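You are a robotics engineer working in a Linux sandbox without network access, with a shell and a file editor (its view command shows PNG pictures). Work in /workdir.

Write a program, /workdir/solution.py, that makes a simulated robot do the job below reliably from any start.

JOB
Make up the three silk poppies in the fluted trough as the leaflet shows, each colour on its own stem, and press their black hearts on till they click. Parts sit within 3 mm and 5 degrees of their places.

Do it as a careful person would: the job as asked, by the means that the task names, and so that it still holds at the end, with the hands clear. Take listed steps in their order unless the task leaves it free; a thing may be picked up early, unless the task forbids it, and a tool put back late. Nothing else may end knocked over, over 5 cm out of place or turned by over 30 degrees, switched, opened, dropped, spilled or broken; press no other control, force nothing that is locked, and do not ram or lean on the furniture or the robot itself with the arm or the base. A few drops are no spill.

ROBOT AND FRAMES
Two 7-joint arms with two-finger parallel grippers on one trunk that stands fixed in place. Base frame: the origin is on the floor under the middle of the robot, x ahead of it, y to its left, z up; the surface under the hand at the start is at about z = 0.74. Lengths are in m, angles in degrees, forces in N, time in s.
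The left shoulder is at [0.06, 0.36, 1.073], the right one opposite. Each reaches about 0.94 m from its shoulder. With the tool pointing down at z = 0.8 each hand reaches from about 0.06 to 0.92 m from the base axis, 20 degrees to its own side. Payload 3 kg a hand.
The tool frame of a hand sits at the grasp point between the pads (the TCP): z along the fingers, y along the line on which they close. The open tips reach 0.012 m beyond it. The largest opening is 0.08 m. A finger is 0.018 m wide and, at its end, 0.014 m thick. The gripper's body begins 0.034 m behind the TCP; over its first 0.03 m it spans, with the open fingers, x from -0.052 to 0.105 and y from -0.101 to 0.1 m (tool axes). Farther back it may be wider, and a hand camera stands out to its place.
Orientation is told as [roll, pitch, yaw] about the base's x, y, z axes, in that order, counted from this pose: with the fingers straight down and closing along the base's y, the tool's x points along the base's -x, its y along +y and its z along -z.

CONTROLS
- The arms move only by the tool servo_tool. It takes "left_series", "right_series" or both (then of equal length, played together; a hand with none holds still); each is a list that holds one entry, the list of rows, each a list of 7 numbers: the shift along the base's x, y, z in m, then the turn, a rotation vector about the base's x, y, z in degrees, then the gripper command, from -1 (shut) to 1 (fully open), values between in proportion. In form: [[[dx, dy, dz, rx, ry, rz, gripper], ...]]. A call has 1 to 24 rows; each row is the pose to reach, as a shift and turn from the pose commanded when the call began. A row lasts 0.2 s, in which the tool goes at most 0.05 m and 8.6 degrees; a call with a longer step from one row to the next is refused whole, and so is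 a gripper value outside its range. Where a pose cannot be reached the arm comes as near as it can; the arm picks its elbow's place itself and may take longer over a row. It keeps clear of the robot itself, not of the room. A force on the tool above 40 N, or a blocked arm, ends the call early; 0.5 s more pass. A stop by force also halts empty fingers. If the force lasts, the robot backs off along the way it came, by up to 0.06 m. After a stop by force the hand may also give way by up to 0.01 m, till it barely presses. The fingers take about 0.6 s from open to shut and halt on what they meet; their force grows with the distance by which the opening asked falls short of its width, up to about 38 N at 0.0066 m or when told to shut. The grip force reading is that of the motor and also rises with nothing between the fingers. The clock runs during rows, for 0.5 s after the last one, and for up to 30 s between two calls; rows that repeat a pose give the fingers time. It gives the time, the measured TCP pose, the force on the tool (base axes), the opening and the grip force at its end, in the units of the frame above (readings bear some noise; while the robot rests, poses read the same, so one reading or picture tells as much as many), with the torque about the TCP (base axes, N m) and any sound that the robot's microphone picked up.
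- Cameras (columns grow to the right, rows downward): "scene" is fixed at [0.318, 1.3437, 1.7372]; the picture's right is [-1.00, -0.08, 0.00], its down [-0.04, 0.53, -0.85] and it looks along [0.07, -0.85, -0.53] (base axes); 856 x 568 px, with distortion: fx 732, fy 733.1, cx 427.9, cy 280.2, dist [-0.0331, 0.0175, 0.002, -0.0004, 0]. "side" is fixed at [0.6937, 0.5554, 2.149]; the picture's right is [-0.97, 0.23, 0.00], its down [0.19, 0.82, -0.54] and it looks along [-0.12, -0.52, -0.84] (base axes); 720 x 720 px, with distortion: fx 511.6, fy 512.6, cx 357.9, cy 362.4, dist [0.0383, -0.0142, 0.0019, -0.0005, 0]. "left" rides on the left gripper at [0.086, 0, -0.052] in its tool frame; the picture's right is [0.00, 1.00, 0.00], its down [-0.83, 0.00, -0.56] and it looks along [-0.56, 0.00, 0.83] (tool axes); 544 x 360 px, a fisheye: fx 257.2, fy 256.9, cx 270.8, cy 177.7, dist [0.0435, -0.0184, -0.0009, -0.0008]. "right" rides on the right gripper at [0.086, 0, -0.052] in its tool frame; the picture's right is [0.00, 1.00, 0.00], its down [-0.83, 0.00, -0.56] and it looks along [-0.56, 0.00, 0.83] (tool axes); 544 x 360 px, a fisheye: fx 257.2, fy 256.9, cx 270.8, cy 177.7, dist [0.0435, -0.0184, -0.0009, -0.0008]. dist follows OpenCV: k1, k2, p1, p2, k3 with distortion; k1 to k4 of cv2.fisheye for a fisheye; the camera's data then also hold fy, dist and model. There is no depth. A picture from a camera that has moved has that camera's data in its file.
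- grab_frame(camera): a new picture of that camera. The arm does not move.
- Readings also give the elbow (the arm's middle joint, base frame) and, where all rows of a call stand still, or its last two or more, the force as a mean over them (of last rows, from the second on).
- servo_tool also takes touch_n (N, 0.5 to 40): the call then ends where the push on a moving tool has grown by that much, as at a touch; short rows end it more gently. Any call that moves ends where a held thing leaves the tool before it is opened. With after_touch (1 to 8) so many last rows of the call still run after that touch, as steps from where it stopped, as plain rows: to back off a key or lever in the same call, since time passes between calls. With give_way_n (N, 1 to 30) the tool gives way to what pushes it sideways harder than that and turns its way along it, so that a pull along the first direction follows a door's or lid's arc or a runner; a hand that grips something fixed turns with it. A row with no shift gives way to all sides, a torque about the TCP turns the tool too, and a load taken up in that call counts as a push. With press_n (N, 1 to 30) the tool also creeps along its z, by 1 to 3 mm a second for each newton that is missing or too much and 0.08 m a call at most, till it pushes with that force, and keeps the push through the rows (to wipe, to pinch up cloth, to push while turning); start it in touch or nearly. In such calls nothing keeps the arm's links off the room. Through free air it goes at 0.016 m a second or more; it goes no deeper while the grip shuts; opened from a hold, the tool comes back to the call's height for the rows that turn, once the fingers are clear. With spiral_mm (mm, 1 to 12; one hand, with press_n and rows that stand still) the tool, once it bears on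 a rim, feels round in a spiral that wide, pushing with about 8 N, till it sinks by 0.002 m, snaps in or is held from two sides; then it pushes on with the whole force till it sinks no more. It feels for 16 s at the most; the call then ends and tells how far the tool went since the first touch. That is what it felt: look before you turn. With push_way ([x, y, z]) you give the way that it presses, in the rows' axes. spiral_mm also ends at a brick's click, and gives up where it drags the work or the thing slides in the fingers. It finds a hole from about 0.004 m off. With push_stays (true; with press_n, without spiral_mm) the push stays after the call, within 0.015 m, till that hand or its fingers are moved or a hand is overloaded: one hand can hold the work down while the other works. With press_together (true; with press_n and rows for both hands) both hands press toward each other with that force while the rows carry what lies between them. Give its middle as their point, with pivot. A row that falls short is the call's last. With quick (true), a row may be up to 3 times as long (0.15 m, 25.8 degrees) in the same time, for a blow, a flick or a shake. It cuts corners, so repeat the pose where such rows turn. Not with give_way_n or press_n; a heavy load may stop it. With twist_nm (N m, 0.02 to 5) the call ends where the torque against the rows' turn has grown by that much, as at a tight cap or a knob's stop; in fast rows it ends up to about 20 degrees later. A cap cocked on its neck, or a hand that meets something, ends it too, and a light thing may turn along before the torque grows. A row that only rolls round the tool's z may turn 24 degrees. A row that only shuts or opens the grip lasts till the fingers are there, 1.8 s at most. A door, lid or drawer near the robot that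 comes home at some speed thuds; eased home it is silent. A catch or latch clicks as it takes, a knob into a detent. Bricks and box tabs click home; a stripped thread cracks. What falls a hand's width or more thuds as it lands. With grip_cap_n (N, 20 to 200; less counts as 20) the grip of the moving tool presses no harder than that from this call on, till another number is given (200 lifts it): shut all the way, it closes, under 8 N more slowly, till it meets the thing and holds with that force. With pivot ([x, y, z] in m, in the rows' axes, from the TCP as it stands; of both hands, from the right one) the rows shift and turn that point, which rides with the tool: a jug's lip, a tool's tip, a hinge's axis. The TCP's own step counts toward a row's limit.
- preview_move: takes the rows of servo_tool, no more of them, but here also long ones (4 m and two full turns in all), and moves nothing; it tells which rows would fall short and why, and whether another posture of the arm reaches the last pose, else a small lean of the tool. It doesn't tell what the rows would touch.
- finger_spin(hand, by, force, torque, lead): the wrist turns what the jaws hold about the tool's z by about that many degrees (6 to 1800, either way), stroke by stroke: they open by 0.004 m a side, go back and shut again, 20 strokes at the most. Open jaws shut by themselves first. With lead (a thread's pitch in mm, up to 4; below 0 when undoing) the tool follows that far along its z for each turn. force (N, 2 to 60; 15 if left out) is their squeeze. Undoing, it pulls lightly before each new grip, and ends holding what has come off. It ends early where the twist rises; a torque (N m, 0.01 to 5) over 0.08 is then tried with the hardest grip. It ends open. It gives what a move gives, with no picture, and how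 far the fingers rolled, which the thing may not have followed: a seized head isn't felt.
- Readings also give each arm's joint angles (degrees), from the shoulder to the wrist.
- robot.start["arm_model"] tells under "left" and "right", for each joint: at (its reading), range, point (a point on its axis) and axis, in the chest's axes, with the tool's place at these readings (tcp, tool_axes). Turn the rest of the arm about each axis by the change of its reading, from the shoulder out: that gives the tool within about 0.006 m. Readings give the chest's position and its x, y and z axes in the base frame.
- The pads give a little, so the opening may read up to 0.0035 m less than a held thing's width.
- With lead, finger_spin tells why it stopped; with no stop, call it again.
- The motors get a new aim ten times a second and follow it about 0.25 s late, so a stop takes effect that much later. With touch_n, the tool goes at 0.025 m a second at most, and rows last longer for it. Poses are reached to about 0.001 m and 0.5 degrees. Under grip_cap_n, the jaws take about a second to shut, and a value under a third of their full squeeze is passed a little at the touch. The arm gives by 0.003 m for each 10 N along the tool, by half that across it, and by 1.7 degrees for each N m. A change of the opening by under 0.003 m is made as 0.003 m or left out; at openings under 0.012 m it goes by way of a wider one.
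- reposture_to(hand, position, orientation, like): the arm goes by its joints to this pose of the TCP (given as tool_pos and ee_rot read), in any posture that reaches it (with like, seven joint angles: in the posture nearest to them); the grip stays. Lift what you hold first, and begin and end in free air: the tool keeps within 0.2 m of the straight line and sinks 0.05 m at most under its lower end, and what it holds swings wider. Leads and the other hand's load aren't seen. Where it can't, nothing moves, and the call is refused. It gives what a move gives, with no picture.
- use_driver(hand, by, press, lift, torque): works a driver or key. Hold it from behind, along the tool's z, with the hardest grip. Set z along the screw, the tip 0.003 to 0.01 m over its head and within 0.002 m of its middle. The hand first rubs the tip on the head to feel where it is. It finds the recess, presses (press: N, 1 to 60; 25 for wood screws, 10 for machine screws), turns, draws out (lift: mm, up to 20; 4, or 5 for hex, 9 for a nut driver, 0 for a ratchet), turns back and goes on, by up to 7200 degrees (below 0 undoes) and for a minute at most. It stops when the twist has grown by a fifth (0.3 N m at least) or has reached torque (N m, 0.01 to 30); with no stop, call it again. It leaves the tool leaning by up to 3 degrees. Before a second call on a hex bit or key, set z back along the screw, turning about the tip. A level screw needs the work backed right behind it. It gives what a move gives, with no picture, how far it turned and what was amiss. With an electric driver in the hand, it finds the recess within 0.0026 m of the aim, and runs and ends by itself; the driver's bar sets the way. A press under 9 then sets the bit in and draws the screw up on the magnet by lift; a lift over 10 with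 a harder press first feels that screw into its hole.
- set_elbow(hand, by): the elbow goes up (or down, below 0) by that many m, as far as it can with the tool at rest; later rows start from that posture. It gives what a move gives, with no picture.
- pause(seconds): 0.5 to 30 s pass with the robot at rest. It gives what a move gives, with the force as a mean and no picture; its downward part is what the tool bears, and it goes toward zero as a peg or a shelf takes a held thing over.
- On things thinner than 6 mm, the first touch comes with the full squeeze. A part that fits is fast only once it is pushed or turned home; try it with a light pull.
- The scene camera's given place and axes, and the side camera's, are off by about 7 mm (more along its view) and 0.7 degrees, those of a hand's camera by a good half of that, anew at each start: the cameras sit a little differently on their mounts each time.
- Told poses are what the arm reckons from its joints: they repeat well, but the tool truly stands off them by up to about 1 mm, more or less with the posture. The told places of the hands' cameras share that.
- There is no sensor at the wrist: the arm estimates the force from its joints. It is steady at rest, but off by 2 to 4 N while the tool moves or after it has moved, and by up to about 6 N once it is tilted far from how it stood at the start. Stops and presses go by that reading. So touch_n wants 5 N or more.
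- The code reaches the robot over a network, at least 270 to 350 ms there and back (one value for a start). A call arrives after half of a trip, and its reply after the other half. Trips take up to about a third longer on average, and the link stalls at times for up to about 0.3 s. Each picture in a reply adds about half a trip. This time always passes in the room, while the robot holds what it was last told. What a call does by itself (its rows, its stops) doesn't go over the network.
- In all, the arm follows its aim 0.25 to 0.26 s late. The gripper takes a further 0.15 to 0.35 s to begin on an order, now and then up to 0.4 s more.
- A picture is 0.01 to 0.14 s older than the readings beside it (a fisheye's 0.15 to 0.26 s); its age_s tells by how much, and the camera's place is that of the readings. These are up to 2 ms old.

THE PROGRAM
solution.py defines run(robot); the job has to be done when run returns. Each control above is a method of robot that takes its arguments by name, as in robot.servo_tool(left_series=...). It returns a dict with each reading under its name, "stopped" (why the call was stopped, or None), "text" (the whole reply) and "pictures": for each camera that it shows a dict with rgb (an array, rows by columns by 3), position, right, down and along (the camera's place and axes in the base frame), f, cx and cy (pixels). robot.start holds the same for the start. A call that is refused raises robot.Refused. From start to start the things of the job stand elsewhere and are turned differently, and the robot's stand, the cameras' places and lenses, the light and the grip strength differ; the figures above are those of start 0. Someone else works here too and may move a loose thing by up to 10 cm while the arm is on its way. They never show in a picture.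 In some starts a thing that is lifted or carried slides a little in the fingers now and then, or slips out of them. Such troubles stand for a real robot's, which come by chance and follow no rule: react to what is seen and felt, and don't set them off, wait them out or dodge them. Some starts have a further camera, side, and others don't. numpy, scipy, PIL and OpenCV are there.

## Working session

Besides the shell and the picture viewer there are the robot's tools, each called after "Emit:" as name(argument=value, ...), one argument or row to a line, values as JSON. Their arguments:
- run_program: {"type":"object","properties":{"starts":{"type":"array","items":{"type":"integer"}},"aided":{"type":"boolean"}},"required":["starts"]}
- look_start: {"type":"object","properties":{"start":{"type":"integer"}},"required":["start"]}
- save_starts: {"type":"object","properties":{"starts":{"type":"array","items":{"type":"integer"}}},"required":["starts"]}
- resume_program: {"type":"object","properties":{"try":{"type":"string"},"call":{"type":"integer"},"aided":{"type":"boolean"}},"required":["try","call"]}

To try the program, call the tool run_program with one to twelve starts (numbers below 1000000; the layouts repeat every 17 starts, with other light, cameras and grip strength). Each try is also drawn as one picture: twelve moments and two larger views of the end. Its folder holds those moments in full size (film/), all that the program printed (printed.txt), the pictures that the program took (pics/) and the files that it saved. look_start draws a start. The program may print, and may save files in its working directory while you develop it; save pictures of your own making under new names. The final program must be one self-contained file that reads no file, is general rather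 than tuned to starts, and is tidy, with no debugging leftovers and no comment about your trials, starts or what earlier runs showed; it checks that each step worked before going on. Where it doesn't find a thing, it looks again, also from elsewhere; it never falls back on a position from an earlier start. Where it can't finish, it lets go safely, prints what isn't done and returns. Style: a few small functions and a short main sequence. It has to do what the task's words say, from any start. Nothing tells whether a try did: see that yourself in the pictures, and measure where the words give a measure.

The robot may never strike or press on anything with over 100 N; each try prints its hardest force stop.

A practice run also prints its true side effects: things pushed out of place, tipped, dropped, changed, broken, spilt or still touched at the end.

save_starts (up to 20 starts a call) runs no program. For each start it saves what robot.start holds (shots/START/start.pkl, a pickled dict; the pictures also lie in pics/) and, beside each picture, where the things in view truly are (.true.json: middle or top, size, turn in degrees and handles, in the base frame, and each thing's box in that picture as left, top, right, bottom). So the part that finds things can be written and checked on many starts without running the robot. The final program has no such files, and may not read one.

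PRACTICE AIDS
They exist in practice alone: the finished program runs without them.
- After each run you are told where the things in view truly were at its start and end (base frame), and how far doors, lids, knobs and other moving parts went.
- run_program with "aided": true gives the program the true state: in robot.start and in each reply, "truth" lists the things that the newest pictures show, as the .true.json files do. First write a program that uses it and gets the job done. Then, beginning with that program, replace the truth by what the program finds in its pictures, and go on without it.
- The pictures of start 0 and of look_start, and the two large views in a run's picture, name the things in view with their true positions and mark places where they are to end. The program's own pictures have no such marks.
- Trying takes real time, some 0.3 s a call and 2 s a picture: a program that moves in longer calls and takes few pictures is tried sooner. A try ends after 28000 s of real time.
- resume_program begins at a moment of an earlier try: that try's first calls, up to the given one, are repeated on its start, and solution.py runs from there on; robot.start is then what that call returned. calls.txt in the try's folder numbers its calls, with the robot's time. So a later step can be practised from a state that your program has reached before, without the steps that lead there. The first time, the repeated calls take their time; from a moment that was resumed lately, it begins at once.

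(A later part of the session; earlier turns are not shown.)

```bash
cd /workdir && cat src/a_geometry.py src/b_shapes.py src/c_camera.py
```

```text
"""Makes up three silk poppies in the trough, as the leaflet shows.

Everything is found with the hand cameras, by laying models of the parts over their outlines in the pictures.
A part and the pin that it goes on are each measured from the same two places relative to the hand, so that
the errors of the camera cancel. Poses are 4 x 4 matrices; a thing's z runs up its axis from its foot.
"""
import contextlib
import copy
import itertools

import cv2
import numpy as np
from scipy import ndimage
from scipy.spatial import cKDTree
from scipy.spatial.distance import cdist
from scipy.spatial.transform import Rotation

TABLE = 0.74
UP = np.array([0.0, 0.0, 1.0])


class Trouble(Exception):
    """A step did not work out."""


# ---------------------------------------------------------------- geometry

def unit(vectors):
    return vectors / np.maximum(np.linalg.norm(vectors, axis=-1, keepdims=True), 1e-12)


def wrap(angle, period=360):
    return (angle + period / 2) % period - period / 2


def best_of(choices):
    """Of these tuples, the one with the highest first entry."""
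    return max(choices, key=lambda choice: choice[0])


def frame(position=(0, 0, 0), yaw=0, pitch=0):
    pose = np.eye(4)
    pose[:3, :3] = Rotation.from_euler("yz", [pitch, yaw], degrees=True).as_matrix()
    pose[:3, 3] = position
    return pose


def tool_frame(position, heading, tilt):
    """The hand faces `heading` and leans back by `tilt`, which lowers its camera."""
    return frame(position, heading, 180 - tilt)


def heading_of(tool):
    return np.degrees(np.arctan2(-tool[0, 1], tool[1, 1]))


def tilt_of(tool):
    return np.degrees(np.arctan2(-tool[2, 0], -tool[2, 2]))


def yaw_of(pose):
    return np.degrees(np.arctan2(pose[1, 0] - pose[0, 1], pose[0, 0] + pose[1, 1]))


def place(pose, points):
    return np.asarray(points) @ pose[:3, :3].T + pose[:3, 3]


def shifted(pose, shift):
    moved = pose.copy()
    moved[:3, 3] += shift
    return moved


def turned(pose, rotation, about):
    """The pose turned by a rotation vector (degrees) about a point."""
    turn = np.eye(4)
    turn[:3, :3] = Rotation.from_rotvec(rotation, degrees=True).as_matrix()
    return shifted(turn @ shifted(pose, -about), about)


def turn_between(start, end):
    return Rotation.from_matrix(end[:3, :3] @ start[:3, :3].T).as_rotvec(degrees=True)


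# ---------------------------------------------------------------- the parts (sizes in mm)

RIM = np.array([102, 107, 105, 99, 92, 89, 81, 86, 91, 93, 99, 105, 106, 102, 99, 99, 100, 95, 78, 78,
                89, 100, 105, 104, 100, 100, 105, 105, 98, 86, 76, 83, 97, 100, 99, 99, 104, 107, 106, 101,
                92, 85, 77, 85, 91, 96, 99, 105, 106, 103, 99, 99, 99, 94, 79, 84, 95, 100, 98, 98, 102]) / 100


def sweep(radii, heights):
    angles = np.linspace(0, 2 * np.pi, radii.shape[1])
    return np.stack([radii * np.cos(angles), radii * np.sin(angles), heights], -1)


def lathe(*profile, sides=24):
    return sweep(*np.array(profile, float).T[..., None].repeat(sides + 1, -1))


def petals(radii, heights):
    """Five petals: a bowl through four points of its profile, cut off along the wavy rim."""
    out = np.linspace(0, 1, 7)[:, None] * RIM
    return sweep(*(np.polyval(np.polyfit(np.linspace(0, 1, 4), values, 3), out) for values in (radii, heights)))


def blade(side):
    out, across = np.meshgrid((1 - np.cos(np.linspace(0, np.pi, 15))) / 2, [-1, 0, 1])
    return np.stack([side * (6 + 29.7 * out), 15.6 * across * np.sqrt(out - out ** 2), 5.1 + 10.6 * out + 1 - 2 * across ** 2], -1)


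def rod(length, collar):
    steps = [(3.36, 0, collar - 8), (6.15, collar, collar), (3.36, collar + 2, length - 27), (1.9, length - 27, length - 3)]
    profile = [(radius, z) for radius, low, high in steps for z in np.linspace(low, high, 1 + int(high - low) // 6)]
    return lathe((0, 0), *profile, (1.45, length), (0, length), sides=12)


def tip(length):
    """The last of a stem, counted from its top."""
    return lathe((0, -length), *((1.9, z) for z in np.linspace(-length, -3, 5)), (1.45, 0), (0, 0), sides=12)


def slab(low, high, step=6):
    """A box, as a stack of rings round its z."""
    xs, ys, zs = (np.linspace(a, b, 2 + int(b - a) // step) for a, b in zip(low, high))
    ring = [(x, ys[0]) for x in xs] + [(xs[-1], y) for y in ys] + [(x, ys[-1]) for x in xs[::-1]] + [(xs[0], y) for y in ys[::-1]]
    lid = np.array([(x, ys.mean()) for x, _ in ring])
    return np.array([np.insert(np.array(rim), 2, z, 1) for rim, z in [(lid, zs[0]), *((ring, z) for z in zs), (lid, zs[-1])]])


class Shape:
    """A mesh. `hold` is the height at which it is gripped, `width` its width there, and `spin` the turn that
    makes it look the same again (0 if it is round). One that has tipped about its y by `fall` degrees is `righted`,
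    wholly or in part, by a `turn` back."""

    def __init__(self, *grids, hold=0, width=0, spin=0, fall=0):
        self.grids, self.hold, self.width, self.spin, self.fall = grids, hold / 1000, width / 1000, spin, fall
        self.turn, self.righted = 0, None
        self.points = np.concatenate([grid.reshape(-1, 3) for grid in grids]) / 1000
        self.height, self.middle = self.points[:, 2].max(), (self.points.min(0) + self.points.max(0)) / 2
        self.sparse = self.points[np.unique(np.rint(self.points / 0.005), axis=0, return_index=True)[1]]
        quads, first = [], 0
        for grid in grids:
            index = first + np.arange(grid.size // 3).reshape(grid.shape[:2])
            quads.append(np.stack([index[:-1, :-1], index[:-1, 1:], index[1:, 1:], index[1:, :-1]], -1).reshape(-1, 4))
            first += index.size
        self.quads = np.concatenate(quads)


SHAPES = {
    "short stem": Shape(rod(136, 63.5), hold=98, width=6),
    "medium stem": Shape(rod(166, 74.5), hold=128, width=6),
    "long stem": Shape(rod(196, 86), hold=158, width=6),
    "leaves": Shape(lathe((0, 0), (7.3, 0), (7.3, 14), (0, 14)), blade(1), blade(-1), hold=13, width=14, spin=180),
    "calyx": Shape(lathe((0, 0), (7.2, 0), (9.25, 3), (9.5, 9), (0, 9)), hold=6, width=17),
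    "ring": Shape(lathe((0, 0), (7.8, 0), (7.8, 5), (0, 5)), petals((7.07, 17.59, 24.26, 28.78), (1.38, 7.52, 10.55, 14.72)),
                  hold=10, width=55.5, spin=72),
    "cup": Shape(lathe((0, 0), (7.8, 0), (7.8, 4), (0, 4)), petals((6.11, 15.44, 18.55, 19.86), (2.2, 10.2, 16.1, 22.1)),
                 hold=16.5, width=36, spin=72),
    "heart": Shape(lathe((0, 0), (7.1, 0), (7.1, 17.5), (7.8, 19), (7.3, 20.5), (4, 22.3), (0, 23)), hold=20, width=14),
    "tip for leaves": Shape(tip(27), lathe((0, -55), *((3.36, z) for z in np.linspace(-55, -27, 6)), (0, -27))),
    "tip for ring": Shape(tip(18), lathe((0, -27), (7.2, -27), (9.25, -24), (9.5, -18), (0, -18))),
    "tip for cup": Shape(tip(13)),
    "tip for heart": Shape(tip(9)),
    "foot": Shape(lathe((0, 0), (2.4, 0), *((3.36, z) for z in np.linspace(1.2, 8, 3)), (0, 8))),
    "crown": Shape(lathe((0, 18), (7.5, 18), (7.8, 19), (7.3, 20.5), (4, 22.3), (0, 23))),
    "foam": Shape(slab((-118, -28, 53.5), (118, 28, 53.5)), hold=52, spin=180),
    "eyelet": Shape(lathe((0, 0), (7.4, 0))),
    "trough": Shape(slab((-124, -34, 0), (124, 34, 54)), hold=44, width=68),
    "rack": Shape(slab((-78, -18, 0), (78, 18, 30))),
    "leaflet": Shape(place(frame(pitch=31), slab((0, -214, 0), (1, 214, 310), step=9))),
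    "disc": Shape(place(frame((0, 0, 40), pitch=-59), lathe((0, 0), (21, 0))), hold=40, width=42),
    "pads": Shape(slab((-9, 40, -4.85), (7.8, 49.6, 10.5)), slab((-9, -49.6, -4.85), (7.8, -40, 10.5))),
}
SHAPES["tip for calyx"] = SHAPES["tip for leaves"]


def fallen(kind, fall, turn, hold, width):
    """A part as it lies on the table when it has tipped over by `fall` degrees, to be gripped `hold` mm up its axis."""
    def tipped(angle, least):
        grids = [place(frame(pitch=angle) @ frame(yaw=90 * (kind == "leaves")), grid - hold * UP) for grid in SHAPES[kind].grids]
        height = max(least, *(-grid[..., 2].min() for grid in grids))
        spin = 360 if angle % 180 else SHAPES[kind].spin
        return Shape(*(grid + height * UP for grid in grids), hold=height, width=width, spin=spin, fall=angle)
    shape = tipped(fall, 0)
    shape.turn, shape.righted = turn, tipped(fall - turn, 18)
    return shape


FALLEN = {kind: [fallen(kind, fall, turn, hold, width) for fall, turn in falls] for kind, hold, width, *falls in [
    ("short stem", 90, 6, (90, 90)), ("medium stem", 95, 6, (90, 90)), ("long stem", 105, 6, (90, 90)),
    ("leaves", 15.7, 70, (90, 80), (156, 70)), ("calyx", 6, 18, (92, 80), (180, 85)), ("ring", 14, 55.5, (180, 90)),
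    ("cup", 19, 37, (46, 46), (180, 90)), ("heart", 14, 14, (90, 82))]}


class Thing:
    """`upset` is set while it isn't sure that the thing stands upright."""

    def __init__(self, kind, colour, pose=None, shape=None):
        self.kind, self.colour, self.pose, self.shape, self.upset = kind, colour, pose, shape or SHAPES[kind], False

    def __str__(self):
        return f"{self.colour} {self.kind}"

    def points(self):
        return place(self.pose, self.shape.sparse)

    def covers(self, points, margin):
        """Whether any of these points comes this near to the ground that the thing stands over."""
        off = np.abs(place(np.linalg.inv(self.pose), points) - self.shape.middle) - np.ptp(self.shape.sparse, axis=0) / 2
        return bool((np.linalg.norm(np.maximum(off[..., :2], 0), axis=-1) <= margin).any())


# ---------------------------------------------------------------- pictures

SWELL = 0.4
CAMERA_AT = np.array([0.0863, 0.0, -0.052])
CAMERA_AXES = np.array([[0, 1, 0], [-0.827, 0, -0.5622], [-0.5622, 0, 0.827]])


def ramp(values, low, high):
    return np.clip((values - low) / (high - low), 0, 1)


class View:
    """A hand camera's picture. `mount` is the camera's offset from its told place, `white` the table's colour."""

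    def __init__(self, picture, gap, mount, white):
        self.picture, self.gap, self.white = picture, gap, white
        self.rgb = picture["rgb"].astype(np.float32)
        told = np.array([picture["right"], picture["down"], picture["along"]], float)
        self.tool = np.eye(4)
        self.tool[:3, :3] = Rotation.from_matrix(told.T @ CAMERA_AXES).as_matrix()
        self.tool[:3, 3] = picture["position"] - self.tool[:3, :3] @ CAMERA_AT
        self.camera = np.eye(4)
        self.camera[:3, :3] = CAMERA_AXES.T
        self.camera[:3, 3] = CAMERA_AT
        self.camera = self.tool @ mount @ self.camera
        self.tints = {}
        rows, columns = np.indices(self.rgb.shape[:2])
        self.clear = (np.hypot(columns - picture["cx"], rows - picture["cy"]) < 272).astype(np.uint8)
        self.clear[:3] = self.clear[-3:] = self.clear[:, :3] = self.clear[:, -3:] = 0

    def seen_from(self, pose):
        """The same view, with coordinates counted in the frame `pose`."""
        view = copy.copy(self)
        view.camera = np.linalg.inv(pose) @ self.camera
        return view

    def without(self, *clouds):
        """The same view, blind where the convex hulls of these points cover it."""
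        view = copy.copy(self)
        view.clear = self.clear.copy()
        for points in clouds:
            cv2.fillConvexPoly(view.clear, cv2.convexHull(np.rint(self.project(points)).astype(np.int32)), 0)
        return view

    def project(self, points):
        lens, local = self.picture, (points - self.camera[:3, 3]) @ self.camera[:3, :3]
        radius = np.hypot(local[..., 0], local[..., 1]) + 1e-12
        angle = np.arctan2(radius, local[..., 2])
        bent = angle * np.polyval([*lens["dist"][::-1], 1], np.minimum(angle, 1.25) ** 2)
        return local[..., :2] * (bent / radius)[..., None] * [lens["f"], lens["fy"]] + [lens["cx"], lens["cy"]]

    def sample(self, image, pixels, method=cv2.INTER_LINEAR):
        grid = pixels.reshape(-1, pixels.shape[-2], 2).astype(np.float32)
        return cv2.remap(image, grid, None, method).reshape(pixels.shape[:-1] + image.shape[2:])

    def sees(self, pixels):
        return self.sample(self.clear, pixels, cv2.INTER_NEAREST)

    def tint(self, colour):
        """How much each pixel looks like this colour (0 to 1), whatever the shade that it lies in."""
        if not self.tints:
            shade = np.log((cv2.GaussianBlur(self.rgb, (0, 0), 0.9) + 4) / (self.white + 4)).astype(np.float32)
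            red, blue, light = shade[..., 0] - shade[..., 1], shade[..., 2] - shade[..., 1], shade.mean(-1)
            green = ramp(-red - 0.35 * blue, 0.03, 0.15) * ramp(blue, 0.15, 0.05)
            self.tints.update(
                red=ramp(red, 0.25, 0.5), blue=ramp(blue - red, 0.08, 0.3), green=green,
                cream=ramp(red - blue, 0.17, 0.33) * ramp(red + 0.55 * blue, 0.08, 0.03) * ramp(red, -0.06, 0.02),
                yellow=ramp(-blue, 0.35, 0.65), white=ramp(light, -1.15, -0.8) * (1 - green), dark=ramp(light, -0.3, -1.8),
                black=np.maximum(ramp(light, -0.8, -1.4), ramp(-blue, 0.25, 0.5)))
            self.tints["gold"] = ramp(-blue, 0.3, 0.5) * ramp(np.abs(red + 0.02), 0.22, 0.12)
            self.tints["not red"] = ramp(red + 0.5 * blue, 0.3, -0.15)
            self.tints["deep green"] = green * ramp(-red - blue, 0.55, 0.75).clip(0.4)
        return self.tints[colour]


def outline(view, shape, pose, fine=4):
    """The model's outline in the picture: its pixels, their outward normals and the model's points there."""
    pixels = view.project(place(pose, shape.points))
    corner = np.floor(pixels.min(0)) - 2
    canvas = np.zeros(((pixels.max(0) - corner + 3) * fine).astype(int)[::-1], np.uint8)
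    for quad in np.rint((pixels - corner) * fine * 16).astype(np.int32)[shape.quads]:
        cv2.fillConvexPoly(canvas, quad, 1, cv2.LINE_8, 4)
    loops = [loop[:, 0] / fine + corner for loop in cv2.findContours(canvas, cv2.RETR_EXTERNAL, cv2.CHAIN_APPROX_NONE)[0]]
    along = np.concatenate([unit(ndimage.gaussian_filter1d(loop, fine, 0, 1, mode="wrap"))[::6] for loop in loops])
    contour = np.concatenate([ndimage.gaussian_filter1d(loop, fine / 2, 0, mode="wrap")[::6] for loop in loops])
    return contour, along[:, ::-1] * [-1, 1], shape.points[cKDTree(pixels).query(contour)[1]]


def edges(view, colour, pixels, normals, reach):
    """How far along each normal the thing's colour ends in the picture, and how sure that is."""
    steps = np.arange(-reach - 2, reach + 2.1, 0.25)
    lines = np.array([pixels[:, None] + steps[:, None] * normals[:, None] + side * normals[:, None, ::-1] * [-1, 1]
                      for side in (-1, 0, 1)])
    profile = view.sample(view.rgb, lines, cv2.INTER_CUBIC).mean(0)
    slope = 4 * np.linalg.norm(ndimage.gaussian_filter1d(profile, 2.5, 1, 1, mode="nearest"), axis=2)
    tint = view.sample(view.tint(colour), lines).mean(0)
    ends = np.maximum(tint[:, :-16] - tint[:, 16:], 0) * view.sees(lines).min(0)[:, 8:-8]
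    before, here, after = slope[:, 7:-9], slope[:, 8:-8], slope[:, 9:-7]
    sure = (here >= before) * (here >= after) * ramp(here, 1, 7) * ramp(ends, 0, 0.5)
    best = np.arange(len(pixels)), np.argmax(sure * np.sqrt(here) * np.exp(-0.5 * (steps[8:-8] / reach) ** 2), 1)
    bend = np.minimum(before[best] - 2 * here[best] + after[best], -1e-6)
    return steps[8:-8][best[1]] + 0.125 * (before[best] - after[best]) / bend * (sure[best] > 0), sure[best]


def fit(views, thing, pose, spread, reaches=(6, 3, 2, 1.5)):
    """Moves the thing's model from `pose` onto its edges; returns the pose and the share of the outline that fits.

    `spread` tells how far it may be off: along x, y, z (mm) and about them (degrees). A seventh unknown takes up
    how much blur makes the thing look thicker or thinner."""
    scale = np.array(spread) * [1e-3, 1e-3, 1e-3, 1, 1, 1]
    middle = place(pose, UP * thing.shape.hold)

    def moved(change):
        return shifted(turned(pose, (change * scale)[3:], middle), (change * scale)[:3])

    change = np.zeros(6)
    for reach in reaches:
        now, nudged, rows = moved(change), [moved(change + nudge) for nudge in 1e-3 * np.eye(6)], []
        for view in views:
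            pixels, normals, points = outline(view, thing.shape, now)
            motion = np.array([view.project(place(other, points)) for other in nudged]) - view.project(place(now, points))
            rows.append(np.c_[1e3 * (motion * normals).sum(2).T, np.full(len(pixels), SWELL),
                              *edges(view, thing.colour, pixels, normals, reach), view.sees(pixels)])
        rows = np.concatenate(rows)
        slopes, offsets, sure, seen = rows[:, :7], *rows[:, 7:].T
        weights = sure
        for _ in range(8):
            step = np.linalg.solve(slopes.T @ (slopes * weights[:, None]) + np.eye(7), slopes.T @ (weights * offsets) - [*change, 0])
            misses = offsets - slopes @ step
            weights = sure / (1 + (misses / (0.3 * reach)) ** 2)
        change += step[:6]
    return moved(change), np.sum((np.abs(misses) < 0.8) & (sure > 0.2)) / max(seen.sum(), 20)


def grid(radius, step, depth=0):
    across, down = (np.arange(-(size // step), size // step + 1) * step / 1000 for size in (radius, depth))
    return np.stack(np.meshgrid(across, across, down), -1).reshape(-1, 3)


def search(views, thing, poses, shifts):
    """Of these poses and shifts, the one at which the thing's colour best ends at its outline, and how well."""
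    found = []
    for pose in poses:
        total, seen = np.zeros((2, len(shifts)))
        for view in views:
            pixels, normals, points = outline(view, thing.shape, pose, fine=2)
            points = place(pose, points)
            pixels = pixels + view.project(points + shifts[:, None]) - view.project(points)
            inner, outer, tint = pixels - 1.3 * normals, pixels + 2.5 * normals, view.tint(thing.colour)
            visible = view.sees(inner) * view.sees(outer)
            total += ((view.sample(tint, inner) - view.sample(tint, outer)) * visible).sum(1)
            seen += np.maximum(visible.sum(1), len(points) / 3)
        found.append((shifted(pose, shifts[np.argmax(total / seen)]), np.max(total / seen)))
    return max(found, key=lambda pair: pair[1])
```

```bash
cd /workdir && cat src/d_survey.py src/e_arm.py src/f_bench.py
```

```text
# ---------------------------------------------------------------- finding things

BENCH = np.stack(np.meshgrid(np.arange(0.54, 1.13, 0.002), np.arange(-0.56, 0.54, 0.002), [TABLE]), -1)[:, :, 0]
FINGER = np.array([[(-9, 0, -2), (9, 14, 12)], [(-10, 0, -12), (10, 17, 0)], [(-11, 0, -36), (11, 28, -12)]]) / 1000


def finger_boxes(gap):
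    """Each finger's tip and root as (low, high) corners in the tool's frame."""
    finger = FINGER + (0, gap / 2, 0)
    return np.concatenate([finger, np.sort(finger * (1, -1, 1), 1)])


def corners(box):
    return np.array(list(itertools.product(*np.transpose(box))))


def without_hand(view):
    palm = [[[0, y, -0.05], [0.024, y + 0.02, -0.034]] for y in np.arange(-0.1, 0.09, 0.02)]
    return view.without(*(place(view.tool, corners(box)) for box in [*finger_boxes(view.gap), *palm]))


def table_colour(views):
    pixels = np.concatenate([view.sample(view.rgb, at)[view.sees(at) > 0] for view in views
                             for at in [view.project(BENCH[::4, ::4])]])
    return np.median(pixels[pixels.sum(1) > np.percentile(pixels.sum(1), 60)], 0)


def camera_mount(views):
    """How the camera sits off its told place, from where the open finger pads show."""
    views, pads = [view.seen_from(view.tool) for view in views], Thing("pads", "dark")
    pose, _ = search(views[:1], pads, [np.eye(4)], grid(16, 2, 18))
    pose, _ = search(views, pads, [pose], grid(3, 0.75, 3))
    return np.linalg.inv(fit(views, pads, pose, (3, 3, 3, 0.3, 0.3, 0.3), (3, 2, 1.5))[0])


def spots(views, colour, heights, size, count):
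    """The places on the bench over which, at these heights, the colour gathers in a patch of about this size."""
    total, seen = np.zeros((2, *BENCH.shape[:2]))
    for view, height in itertools.product(views, heights):
        pixels = view.project(BENCH + UP * height)
        total += view.sample(view.tint(colour), pixels) * view.sees(pixels)
        seen += view.sees(pixels)
    heat, blur = total / np.maximum(seen, len(heights)), size / 0.008
    heat = ndimage.gaussian_filter(heat, blur) - ndimage.gaussian_filter(heat, 3 * blur)
    peaks = (heat == ndimage.maximum_filter(heat, int(4 * blur) + 3)) & (heat > 0.06)
    return BENCH[peaks][np.argsort(-heat[peaks])[:count]]


def nearest_views(views, point, count=2):
    """The views that show the point best."""
    def worth(view):
        around = view.project(point + grid(20, 10))
        return view.sees(around).mean() / np.linalg.norm(view.camera[:3, 3] - point)
    return sorted(views, key=worth, reverse=True)[:count]


def spins(pose, period, step):
    return [pose @ frame(yaw=yaw) for yaw in np.arange(0, period or 1, step)]


def ends_at_top(views, stem, pose):
    """How clearly the green ends where this stem's top would be (0 to 1)."""
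    def green(low, high):
        pixels = [view.project(place(pose, np.linspace(low, high, 6)[:, None] * UP)) for view in views]
        return sum((view.sample(cv2.dilate(view.tint("green"), None), at) * view.sees(at)).sum()
                   for view, at in zip(views, pixels)) / max(sum(view.sees(at).sum() for view, at in zip(views, pixels)), 1)
    return green(stem.shape.height - 0.018, stem.shape.height - 0.006) - green(stem.shape.height + 0.008, stem.shape.height + 0.02)


def crowned(views, heart, pose):
    """How clearly the yellow top of this heart shows in the best of the views (0 to 1)."""
    crown = place(pose, heart.shape.grids[0][-3:].reshape(-1, 3) / 1000)
    return max(np.sort(view.sample(view.tint("gold"), view.project(crown)))[-25:].mean() for view in views)


def seeds(views, thing):
    """The places at which a thing like this one may be."""
    shape = thing.shape
    if thing.kind == "foam":
        return spots(views, "green", [shape.height], 0.2, 2)
    if "stem" in thing.kind and not shape.turn:
        return spots(views, "green", np.arange(0.04, 0.135, 0.01), 0.006, 6) + UP * 0.004
    colours = ("gold", "black") if thing.kind == "heart" else (thing.colour,)
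    return np.concatenate([spots(views, colour, [shape.middle[2]], min(SHAPES[thing.kind].width, shape.width), 14) for colour in colours])


def lay_over(views, thing, seed):
    """The pose in which the thing, standing or lying near the seed, best matches the views, and how well."""
    shape, is_stem = thing.shape, "stem" in thing.kind
    step, shifts = (3, grid(39, 3)) if thing.kind == "foam" else (3, grid(6, 1.5)) if is_stem else (12, grid(10, 2))
    pose, _ = search(views, thing, spins(frame(seed), shape.spin, step), shifts)
    for _ in range(2 if is_stem and shape.turn else 0):
        pose, _ = fit(views, thing, pose, (3, 3, 0, 0, 0, 3), (4, 2))
        pose, _ = search(views, thing, spins(pose, 360, 180), np.outer(np.arange(-0.11, 0.11, 0.002), pose[:3, 0]))
    pose, share = fit(views, thing, pose, (3, 3, 1, 2, 2, 0) if is_stem and not shape.turn else (3, 3, 1, 0, 0, 8), (3, 2, 1.5))
    return pose, search(views, thing, [pose], grid(0, 1))[1], share


def sightings(views, thing):
    """Where things like this one are in the views, as (score, thing)."""
    for seed in seeds(views, thing):
        pose, score, _ = lay_over(nearest_views(views, seed + UP * thing.shape.hold), thing, seed)
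        if thing.kind == "heart":
            score = 0.7 * score + 0.3 * crowned(views, thing, pose)
        elif "stem" in thing.kind and not thing.shape.turn:
            score = (score + ends_at_top(views, thing, pose)) / 2
        yield score, Thing(thing.kind, thing.colour, pose, thing.shape)


def attitudes(thing):
    """The thing in each of the ways in which it can come to rest."""
    return [Thing(thing.kind, thing.colour, thing.pose, shape) for shape in (SHAPES[thing.kind], *FALLEN[thing.kind])]


# ---------------------------------------------------------------- the arms

HAND = np.array([[(-0.024, -0.104, -0.05), (0.024, 0.104, -0.034)], [(-0.033, -0.104, -0.115), (0.033, 0.104, -0.05)],
                 [(-0.053, -0.017, -0.082), (-0.03, 0.017, -0.043)], [(0.03, -0.016, -0.096), (0.08, 0.016, -0.063)],
                 [(0.074, -0.016, -0.082), (0.096, 0.016, -0.047)], [(0.09, -0.016, -0.082), (0.112, 0.016, -0.058)],
                 [(-0.05, -0.05, -0.29), (0.05, 0.05, -0.105)]])
HAND_CORNERS = np.concatenate([corners(box) for box in HAND])
FOREARM = np.array([(back, side * out, radius) for side in (1, -1) for back, out, radius in
                    ((0, 0, 0.06), (0, 0.08, 0.055), (0.08, 0.07, 0.045), (0.15, 0.04, 0.055), (0.22, 0, 0.06))])
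OPEN = 0.08


class Arm:
    """`pose` is where the tool was last sent, `held` what it holds and `grip` that thing's pose in the tool's frame.
    `sag` is how much too high the camera sees the held thing, `doubt` is set when the grip has proved no good,
    and `snaps` counts the clicks heard."""

    def __init__(self, robot, side):
        self.robot, self.side, self.reply = robot, side, robot.start
        self.sign = 1 if side == "left" else -1
        self.shoulder = np.add(robot.start["chest position"], (0.06, 0.36 * self.sign, 0))
        self.pose, self.gap, self.held, self.grip = self.measured(), OPEN, None, None
        self.mount, self.white, self.sag, self.doubt, self.snaps = np.eye(4), None, 0, False, 0

    def read(self, name):
        return np.array(self.reply[f"{self.side}_{name}"])

    def measured(self):
        pose = frame(self.read("tool_pos"), pitch=180)
        return turned(pose, Rotation.from_euler("xyz", self.read("ee_rot"), degrees=True).as_rotvec(degrees=True), pose[:3, 3])

    def heading(self, tool):
        """The hand's heading, counted the way round that this arm's last joint can turn."""
        return wrap(heading_of(tool) + 55 * self.sign) - 55 * self.sign

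    def path(self, stops, step):
        """The poses on straight lines from here through these stops."""
        poses = []
        for start, end in zip((self.pose, *stops), stops):
            headings, shift = (self.heading(start), self.heading(end)), (end - start)[:3, 3]
            first, last = (frame(yaw=-heading) @ shifted(pose, -pose[:3, 3]) for heading, pose in zip(headings, (start, end)))
            turn = turn_between(first, last)
            count = int(max(np.linalg.norm(shift) / step, np.hypot(np.ptp(headings), np.linalg.norm(turn)) / 7)) + 1
            poses += [frame(start[:3, 3] + share * shift, np.interp(share, (0, 1), headings)) @ turned(first, turn * share, np.zeros(3))
                      for share in np.arange(1, count + 1) / count]
        return poses

    def go(self, *stops, gap=None, step=0.035, **options):
        """Goes through these poses in straight lines; with none, only works the fingers."""
        self.gap = self.gap if gap is None else min(gap, OPEN)
        poses = self.path(stops, step) or [self.pose] * 2
        for first in range(0, len(poses), 22):
            rows = [[*(pose - self.pose)[:3, 3].tolist(), *turn_between(self.pose, pose).tolist(), float(2 * self.gap / OPEN - 1)]
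                    for pose in poses[first:first + 22]]
            self.reply = self.robot.servo_tool(**{f"{self.side}_series": [rows]}, **options)
            self.pose, self.snaps = poses[first + len(rows) - 1], self.snaps + ("snap" in self.reply["text"])
            if self.reply["stopped"]:
                self.pose = self.measured()
                if "touch_n" not in options or "left the tool" in self.reply["stopped"]:
                    raise Trouble(f"the {self.side} arm stopped: {self.reply['stopped']}")
                return

    def arrive(self, *stops, **options):
        """Goes through free air, and checks that the hand got there with what it holds."""
        self.go(*stops, **options)
        if np.linalg.norm((self.measured() - self.pose)[:3, 3]) > 0.004:
            self.pose = self.measured()
            raise Trouble(f"the {self.side} arm fell short")
        if self.held and not self.grips(self.held):
            raise Trouble(f"the {self.held} has left the fingers")

    def raise_elbow(self):
        """Left to itself the elbow sinks to one side, move by move."""
        sideways = unit(np.cross(UP, self.wrist(self.pose) - self.shoulder))
        if abs((self.read("elbow") - self.shoulder) @ sideways) > 0.06:
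            self.reply = self.robot.set_elbow(hand=self.side, by=0.3)

    def squeeze(self, thing, force):
        self.go(gap=0, grip_cap_n=force)
        if abs(self.read("finger_gap") - thing.shape.width) > 0.005:
            raise Trouble(f"the fingers did not close on the {thing}")

    def grips(self, thing):
        return self.read("finger_gap") > max(0.0025, thing.shape.width / 3)

    def lag(self):
        """How far the tool stays above where it was sent."""
        return self.read("tool_pos")[2] - self.pose[2, 3]

    def look(self):
        picture = self.robot.grab_frame(camera=self.side)["pictures"][self.side]
        view = View(picture, self.read("finger_gap"), self.mount, self.white)
        self.pose = view.tool
        return without_hand(view)

    def calibrate(self, views):
        """Learns the camera's colours and true place from its first views, and returns them corrected."""
        self.white = table_colour(views)
        self.mount = camera_mount([View(view.picture, OPEN, self.mount, self.white) for view in views])
        return [without_hand(View(view.picture, OPEN, self.mount, self.white)) for view in views]

    def wrist(self, tool):
        """The middle of the wrist joint, which stands off the tool's axis toward the shoulder."""
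        on_axis = tool[:3, 3] - 0.207 * tool[:3, 2]
        inward = self.shoulder - on_axis
        return on_axis + 0.088 * unit(inward - (inward @ tool[:3, 2]) * tool[:3, 2])

    def twist(self, tool):
        """About where the last joint stands."""
        inward = self.shoulder - tool[:3, 3]
        level = self.heading(tool) - np.degrees(np.arctan2(-inward[1], -inward[0]))
        return self.sign * (level + wrap(np.degrees(np.arctan2(inward @ tool[:3, 1], inward @ tool[:3, 0])) - level))

    def slack(self, tool):
        """How much farther the arm could stretch at this pose; negative where it doesn't get there."""
        if not -200 < self.twist(tool) < 110 or self.sign * tool[1, 3] < -0.22:
            return -1.0
        return 0.716 - np.linalg.norm(self.wrist(tool) - self.shoulder)

    def within(self, tool):
        """The pose, drawn in toward the shoulder as far as it takes to reach it."""
        inward = unit((self.shoulder - self.wrist(tool)) * [1, 1, 0])
        return shifted(tool, inward * np.clip(1.2 * (0.002 - self.slack(tool)), 0, 0.15))

    def clearance(self, tool, gap, points):
        """How far hand, camera and forearm keep from the table and from these points."""
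        wrist = self.wrist(tool)
        back = unit(self.shoulder + 0.1 * UP - wrist)
        balls = wrist + FOREARM[:, :2] @ np.array([back, unit(np.cross(tool[:3, 2], back))])
        low, high = np.concatenate([HAND, finger_boxes(gap)]).transpose(1, 2, 0)[..., None]
        local = tool[:3, :3].T @ points.T - (tool[:3, 3] @ tool[:3, :3])[:, None]
        local = local[:, None, (np.abs(local[0] - 0.03) < 0.115) & (np.abs(local[1]) < 0.135) & (local[2] < 0.04)]
        from_hand = np.sqrt((np.maximum(np.maximum(low - local, local - high), 0) ** 2).sum(0).min(initial=1))
        from_forearm = (cdist(balls, points[points[:, 2] > wrist[2] - 0.1]).min(1, initial=1) - FOREARM[:, 2]).min()
        return min(from_hand, from_forearm, 2 * (place(tool, HAND_CORNERS)[:, 2].min() - TABLE))


# ---------------------------------------------------------------- what stands where

HOLE_TOP, HOLE_DEPTH = 0.0525, 0.0345
STEM_FLOORS = [TABLE + 0.004, TABLE + HOLE_TOP - HOLE_DEPTH]  # in the rack and in the trough
FLOWERS = [("medium stem", "blue", 0.085), ("long stem", "cream", 0.0), ("short stem", "red", -0.085)]
STEPS = ["stem", "leaves", "calyx", "ring", "cup", "heart"]
TURN = {"leaves": 25, "ring": 0, "cup": 36}                                           # against the trough
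CARRY = {"leaves": 0.02, "calyx": 0.024, "ring": 0.016, "cup": 0.011, "heart": 0.0045}  # down the tip, before letting go
SEAT = {"calyx": 0.027, "ring": 0.018, "cup": 0.013, "heart": 0.009}                    # under the stem's top
COLLAR = {"short stem": 0.0655, "medium stem": 0.0765, "long stem": 0.088}


class Flower:
    """`parts` are the things that are in place, the stem first; `along` is its hole's place in the trough."""

    def __init__(self, stem, colour, along):
        self.stem, self.colour, self.along, self.parts = stem, colour, along, []
        self.arm, self.askew, self.clicked = None, 0, False

    def __str__(self):
        return f"{self.colour} poppy"

    def needs(self, step):
        return self.stem if step == "stem" else step, self.colour if step in ("ring", "cup") else "black" if step == "heart" else "green"

    def top(self):
        return np.append(self.parts[0].pose[:2, 3], self.seat("stem") + SHAPES[self.stem].height)

    def seat(self, kind):
        """The height at which a part's foot comes to rest."""
        on_stem = 0 if "stem" in kind else COLLAR[self.stem] if kind == "leaves" else SHAPES[self.stem].height - SEAT[kind]
        return TABLE + HOLE_TOP - HOLE_DEPTH + on_stem


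class Bench:
    """`home` is the trough's own place while it is slid aside; `mirages` are places where a part only seemed to be."""

    def __init__(self, robot):
        self.robot, self.arms = robot, [Arm(robot, "left"), Arm(robot, "right")]
        self.flowers = [Flower(*flower) for flower in FLOWERS]
        self.trough, self.rack, self.leaflet = Thing("trough", "cream"), Thing("rack", "cream"), Thing("leaflet", "white")
        self.loose = [Thing(*flower.needs(step)) for step in STEPS for flower in self.flowers]
        self.home, self.mirages = None, []

    def hole(self, along):
        return place(self.trough.pose, (along, 0, HOLE_TOP))

    def leaflet_yaw(self, part):
        return yaw_of(self.trough.pose) + TURN.get(part.kind, 0)

    def in_sight(self, kind, colour):
        things = [thing for thing in self.loose if (thing.kind, thing.colour) == (kind, colour) and thing.pose is not None]
        if not things:
            raise Trouble(f"the {colour} {kind} is not to be seen")
        return things

    def mounted(self):
        return [part for flower in self.flowers for part in flower.parts]

    def points(self, *skip):
        """Points on everything that could be in the way."""
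        skip = [*skip, *(arm.held for arm in self.arms)]
        things = [self.trough, self.rack, self.leaflet, *self.loose, *self.mounted()]
        return np.concatenate([np.full((1, 3), 9.0)] + [thing.points() for thing in things if thing.pose is not None and thing not in skip])

    def holder(self):
        return next((arm for arm in self.arms if arm.held), None)

    def find_trough(self, tours):
        score, foam = max((sighting for views in tours for sighting in sightings(views, Thing("foam", "green"))),
                          key=lambda sighting: sighting[0], default=(0, None))
        if score < 0.35:
            raise Trouble("the trough is not to be seen")
        pose = frame((*foam.pose[:2, 3], TABLE), wrap(yaw_of(foam.pose) + 90, 180) - 90)
        if self.trough.pose is None or np.abs(place(pose, self.trough.shape.sparse) - self.trough.points()).max() > 0.008:
            self.move_trough(pose)

    def move_trough(self, pose):
        for part in self.mounted():
            part.pose = pose @ np.linalg.inv(self.trough.pose) @ part.pose
        self.trough.pose = pose

    def find_leaflet(self, views):
        """The leaflet is told by the red and the blue poppy that are printed side by side near its lower edge."""
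        best = 0.8
        reds, blues = (list(sightings(views, Thing("disc", colour))) for colour in ("red", "blue"))
        for (red_score, red), (blue_score, blue) in itertools.product(reds, blues):
            across = (red.pose - blue.pose)[:2, 3]
            score = red_score + blue_score - 50 * abs(np.linalg.norm(across) - 0.127)
            if score > best and across[1] > 0.09:
                best, yaw = score, np.degrees(np.arctan2(-across[0], across[1]))
                self.leaflet.pose = frame((*red.pose[:2, 3], TABLE), yaw) @ frame((-0.024, 0.036, 0))
        if self.leaflet.pose is None:
            raise Trouble("the leaflet is not to be seen")

    def is_taken(self, thing):
        """Whether something that is known already stands where this thing seems to be."""
        middle = place(thing.pose, UP * min(thing.shape.hold, thing.shape.height / 2))
        large = [self.leaflet] if middle[2] > TABLE + 0.05 else [self.leaflet, self.trough, self.rack]
        return (any(other.covers(middle, SHAPES[thing.kind].width / 3) for other in large if other.pose is not None)
                or np.linalg.norm(np.vstack([self.points(), *self.mirages]) - middle, axis=1).min() < 0.011)

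    def find_loose(self, tours):
        """Gives each loose thing the best sighting of its kind that nothing else accounts for.
        Those that may have fallen over come last, and are looked for in every attitude."""
        tours = [[view.without(*(part.points() for part in self.mounted())) for view in views] for views in tours]
        upset = {str(thing) for thing in self.loose if thing.upset}
        for thing in self.loose:
            thing.pose, thing.upset = None, True
        for name, alike in itertools.groupby(sorted(self.loose, key=lambda thing: str(thing) in upset), str):
            alike = list(alike)
            models = attitudes(alike[0])[:None if name in upset else 1]
            found = [sighting for views in tours for model in models for sighting in sightings(views, model)]
            for score, seen in sorted(found, key=lambda sighting: -sighting[0]):
                if alike and score > 0.32 and seen.pose[0, 3] < 1 and not self.is_taken(seen):
                    thing = alike.pop()
                    thing.pose, thing.shape, thing.upset = seen.pose, seen.shape, name in upset or score < 0.45
            self.find_rack()

    def find_rack(self):
        """The rack is what the three stems first stand in."""
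        feet = [thing.pose[:3, 3] for thing in self.loose if "stem" in thing.kind and thing.pose is not None]
        if self.rack.pose is None and len(feet) == 3:
            row = max((a - b for a, b in itertools.combinations(feet, 2)), key=np.linalg.norm)
            self.rack.pose = frame((*np.mean(feet, 0)[:2], TABLE), np.degrees(np.arctan2(row[1], row[0])))

    def free_spots(self, part):
        """Bare places at which a part can be set down: two that both hands reach, and one to either side."""
        places = BENCH[::5, ::5].reshape(-1, 3)
        free = np.minimum(cKDTree(self.points(part)[:, :2]).query(places[:, :2])[0], 0.085) - (places[:, 0] < 0.595)
        found = []
        for wish in ((0.64, 0.06), (0.64, -0.06), (0.7, 0.3), (0.7, -0.3)):
            best = np.argmax(free - 0.3 * np.linalg.norm(places[:, :2] - wish, axis=1))
            found += [places[best]] if free[best] > 0.04 else []
            free -= np.linalg.norm(places - places[best], axis=1) < 0.05
        return found


def rest_pose(arm, y=0.4):
    return tool_frame((0.62 if arm.held else 0.57, arm.sign * y, 1.02), 0, 12)


def steer(bench, arm, end, gap=None):
    """Takes the hand to a pose by the lowest way that keeps clear of everything."""
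    start, points = arm.pose, bench.points()
    tree, opening = cKDTree(points), max(gap or 0, arm.read("finger_gap"))

    def clear(pose):
        room = arm.clearance(pose, opening, points) if arm.slack(pose) > -0.004 else -1
        return min(room, tree.query(place(pose @ arm.grip, arm.held.shape.sparse))[0].min()) if arm.held else room

    def margin(route):
        return min(clear(pose) - min(0.025, *(room + 0.2 * np.linalg.norm((pose - near)[:3, 3]) for near, room in ends))
                   for pose in arm.path(route, 0.015))

    ends = [(pose, clear(pose) - 0.004) for pose in (start, end)]
    routes = [[end]] if np.linalg.norm((end - start)[:3, 3]) < 0.1 or min(start[2, 3], end[2, 3]) > 0.87 else []
    for back, height in itertools.product((0, 0.08, 0.16), np.arange(0.88, 1.17, 0.04)):
        over = [arm.within(shifted(pose, (-back * (pose[0, 3] > 0.64), 0, max(height - pose[2, 3], 0)))) for pose in (start, end)]
        routes.append([*over, end])
    route = next((route for route in routes if margin(route) > 0), None) or max(routes, key=margin)
    if margin(route) < -0.015:
        raise Trouble(f"the {arm.side} hand has no clear way")
    arm.raise_elbow()
    arm.arrive(*route, gap=gap)


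def travel(bench, arm, end, gap=None):
    """Takes the hand to a pose, once the other hand is out of the way."""
    for other in bench.arms:
        if other is not arm and np.linalg.norm((other.pose - rest_pose(other))[:3, 3]) > 0.02:
            steer(bench, other, rest_pose(other))
    steer(bench, arm, end, gap)


def without_held(view, arm):
    return view.without(place(view.tool @ arm.grip, arm.held.shape.sparse * [1.15, 1.15, 1])) if arm.held else view


def survey(bench, sideways=0.0):
    """Looks over the bench with the hands that are free: for the trough and, with both, for everything else."""
    tours = []
    for arm in [arm for arm in bench.arms if not arm.held]:
        views = []
        for y in (0.08, 0.24, 0.4):
            travel(bench, arm, rest_pose(arm, y + sideways), OPEN)
            views.append(arm.look())
        tours.append(arm.calibrate(views) if arm.white is None else views)
    bench.find_trough(tours)
    if len(tours) == 2:
        bench.find_leaflet(tours[0] + tours[1])
        bench.find_loose(tours)
```

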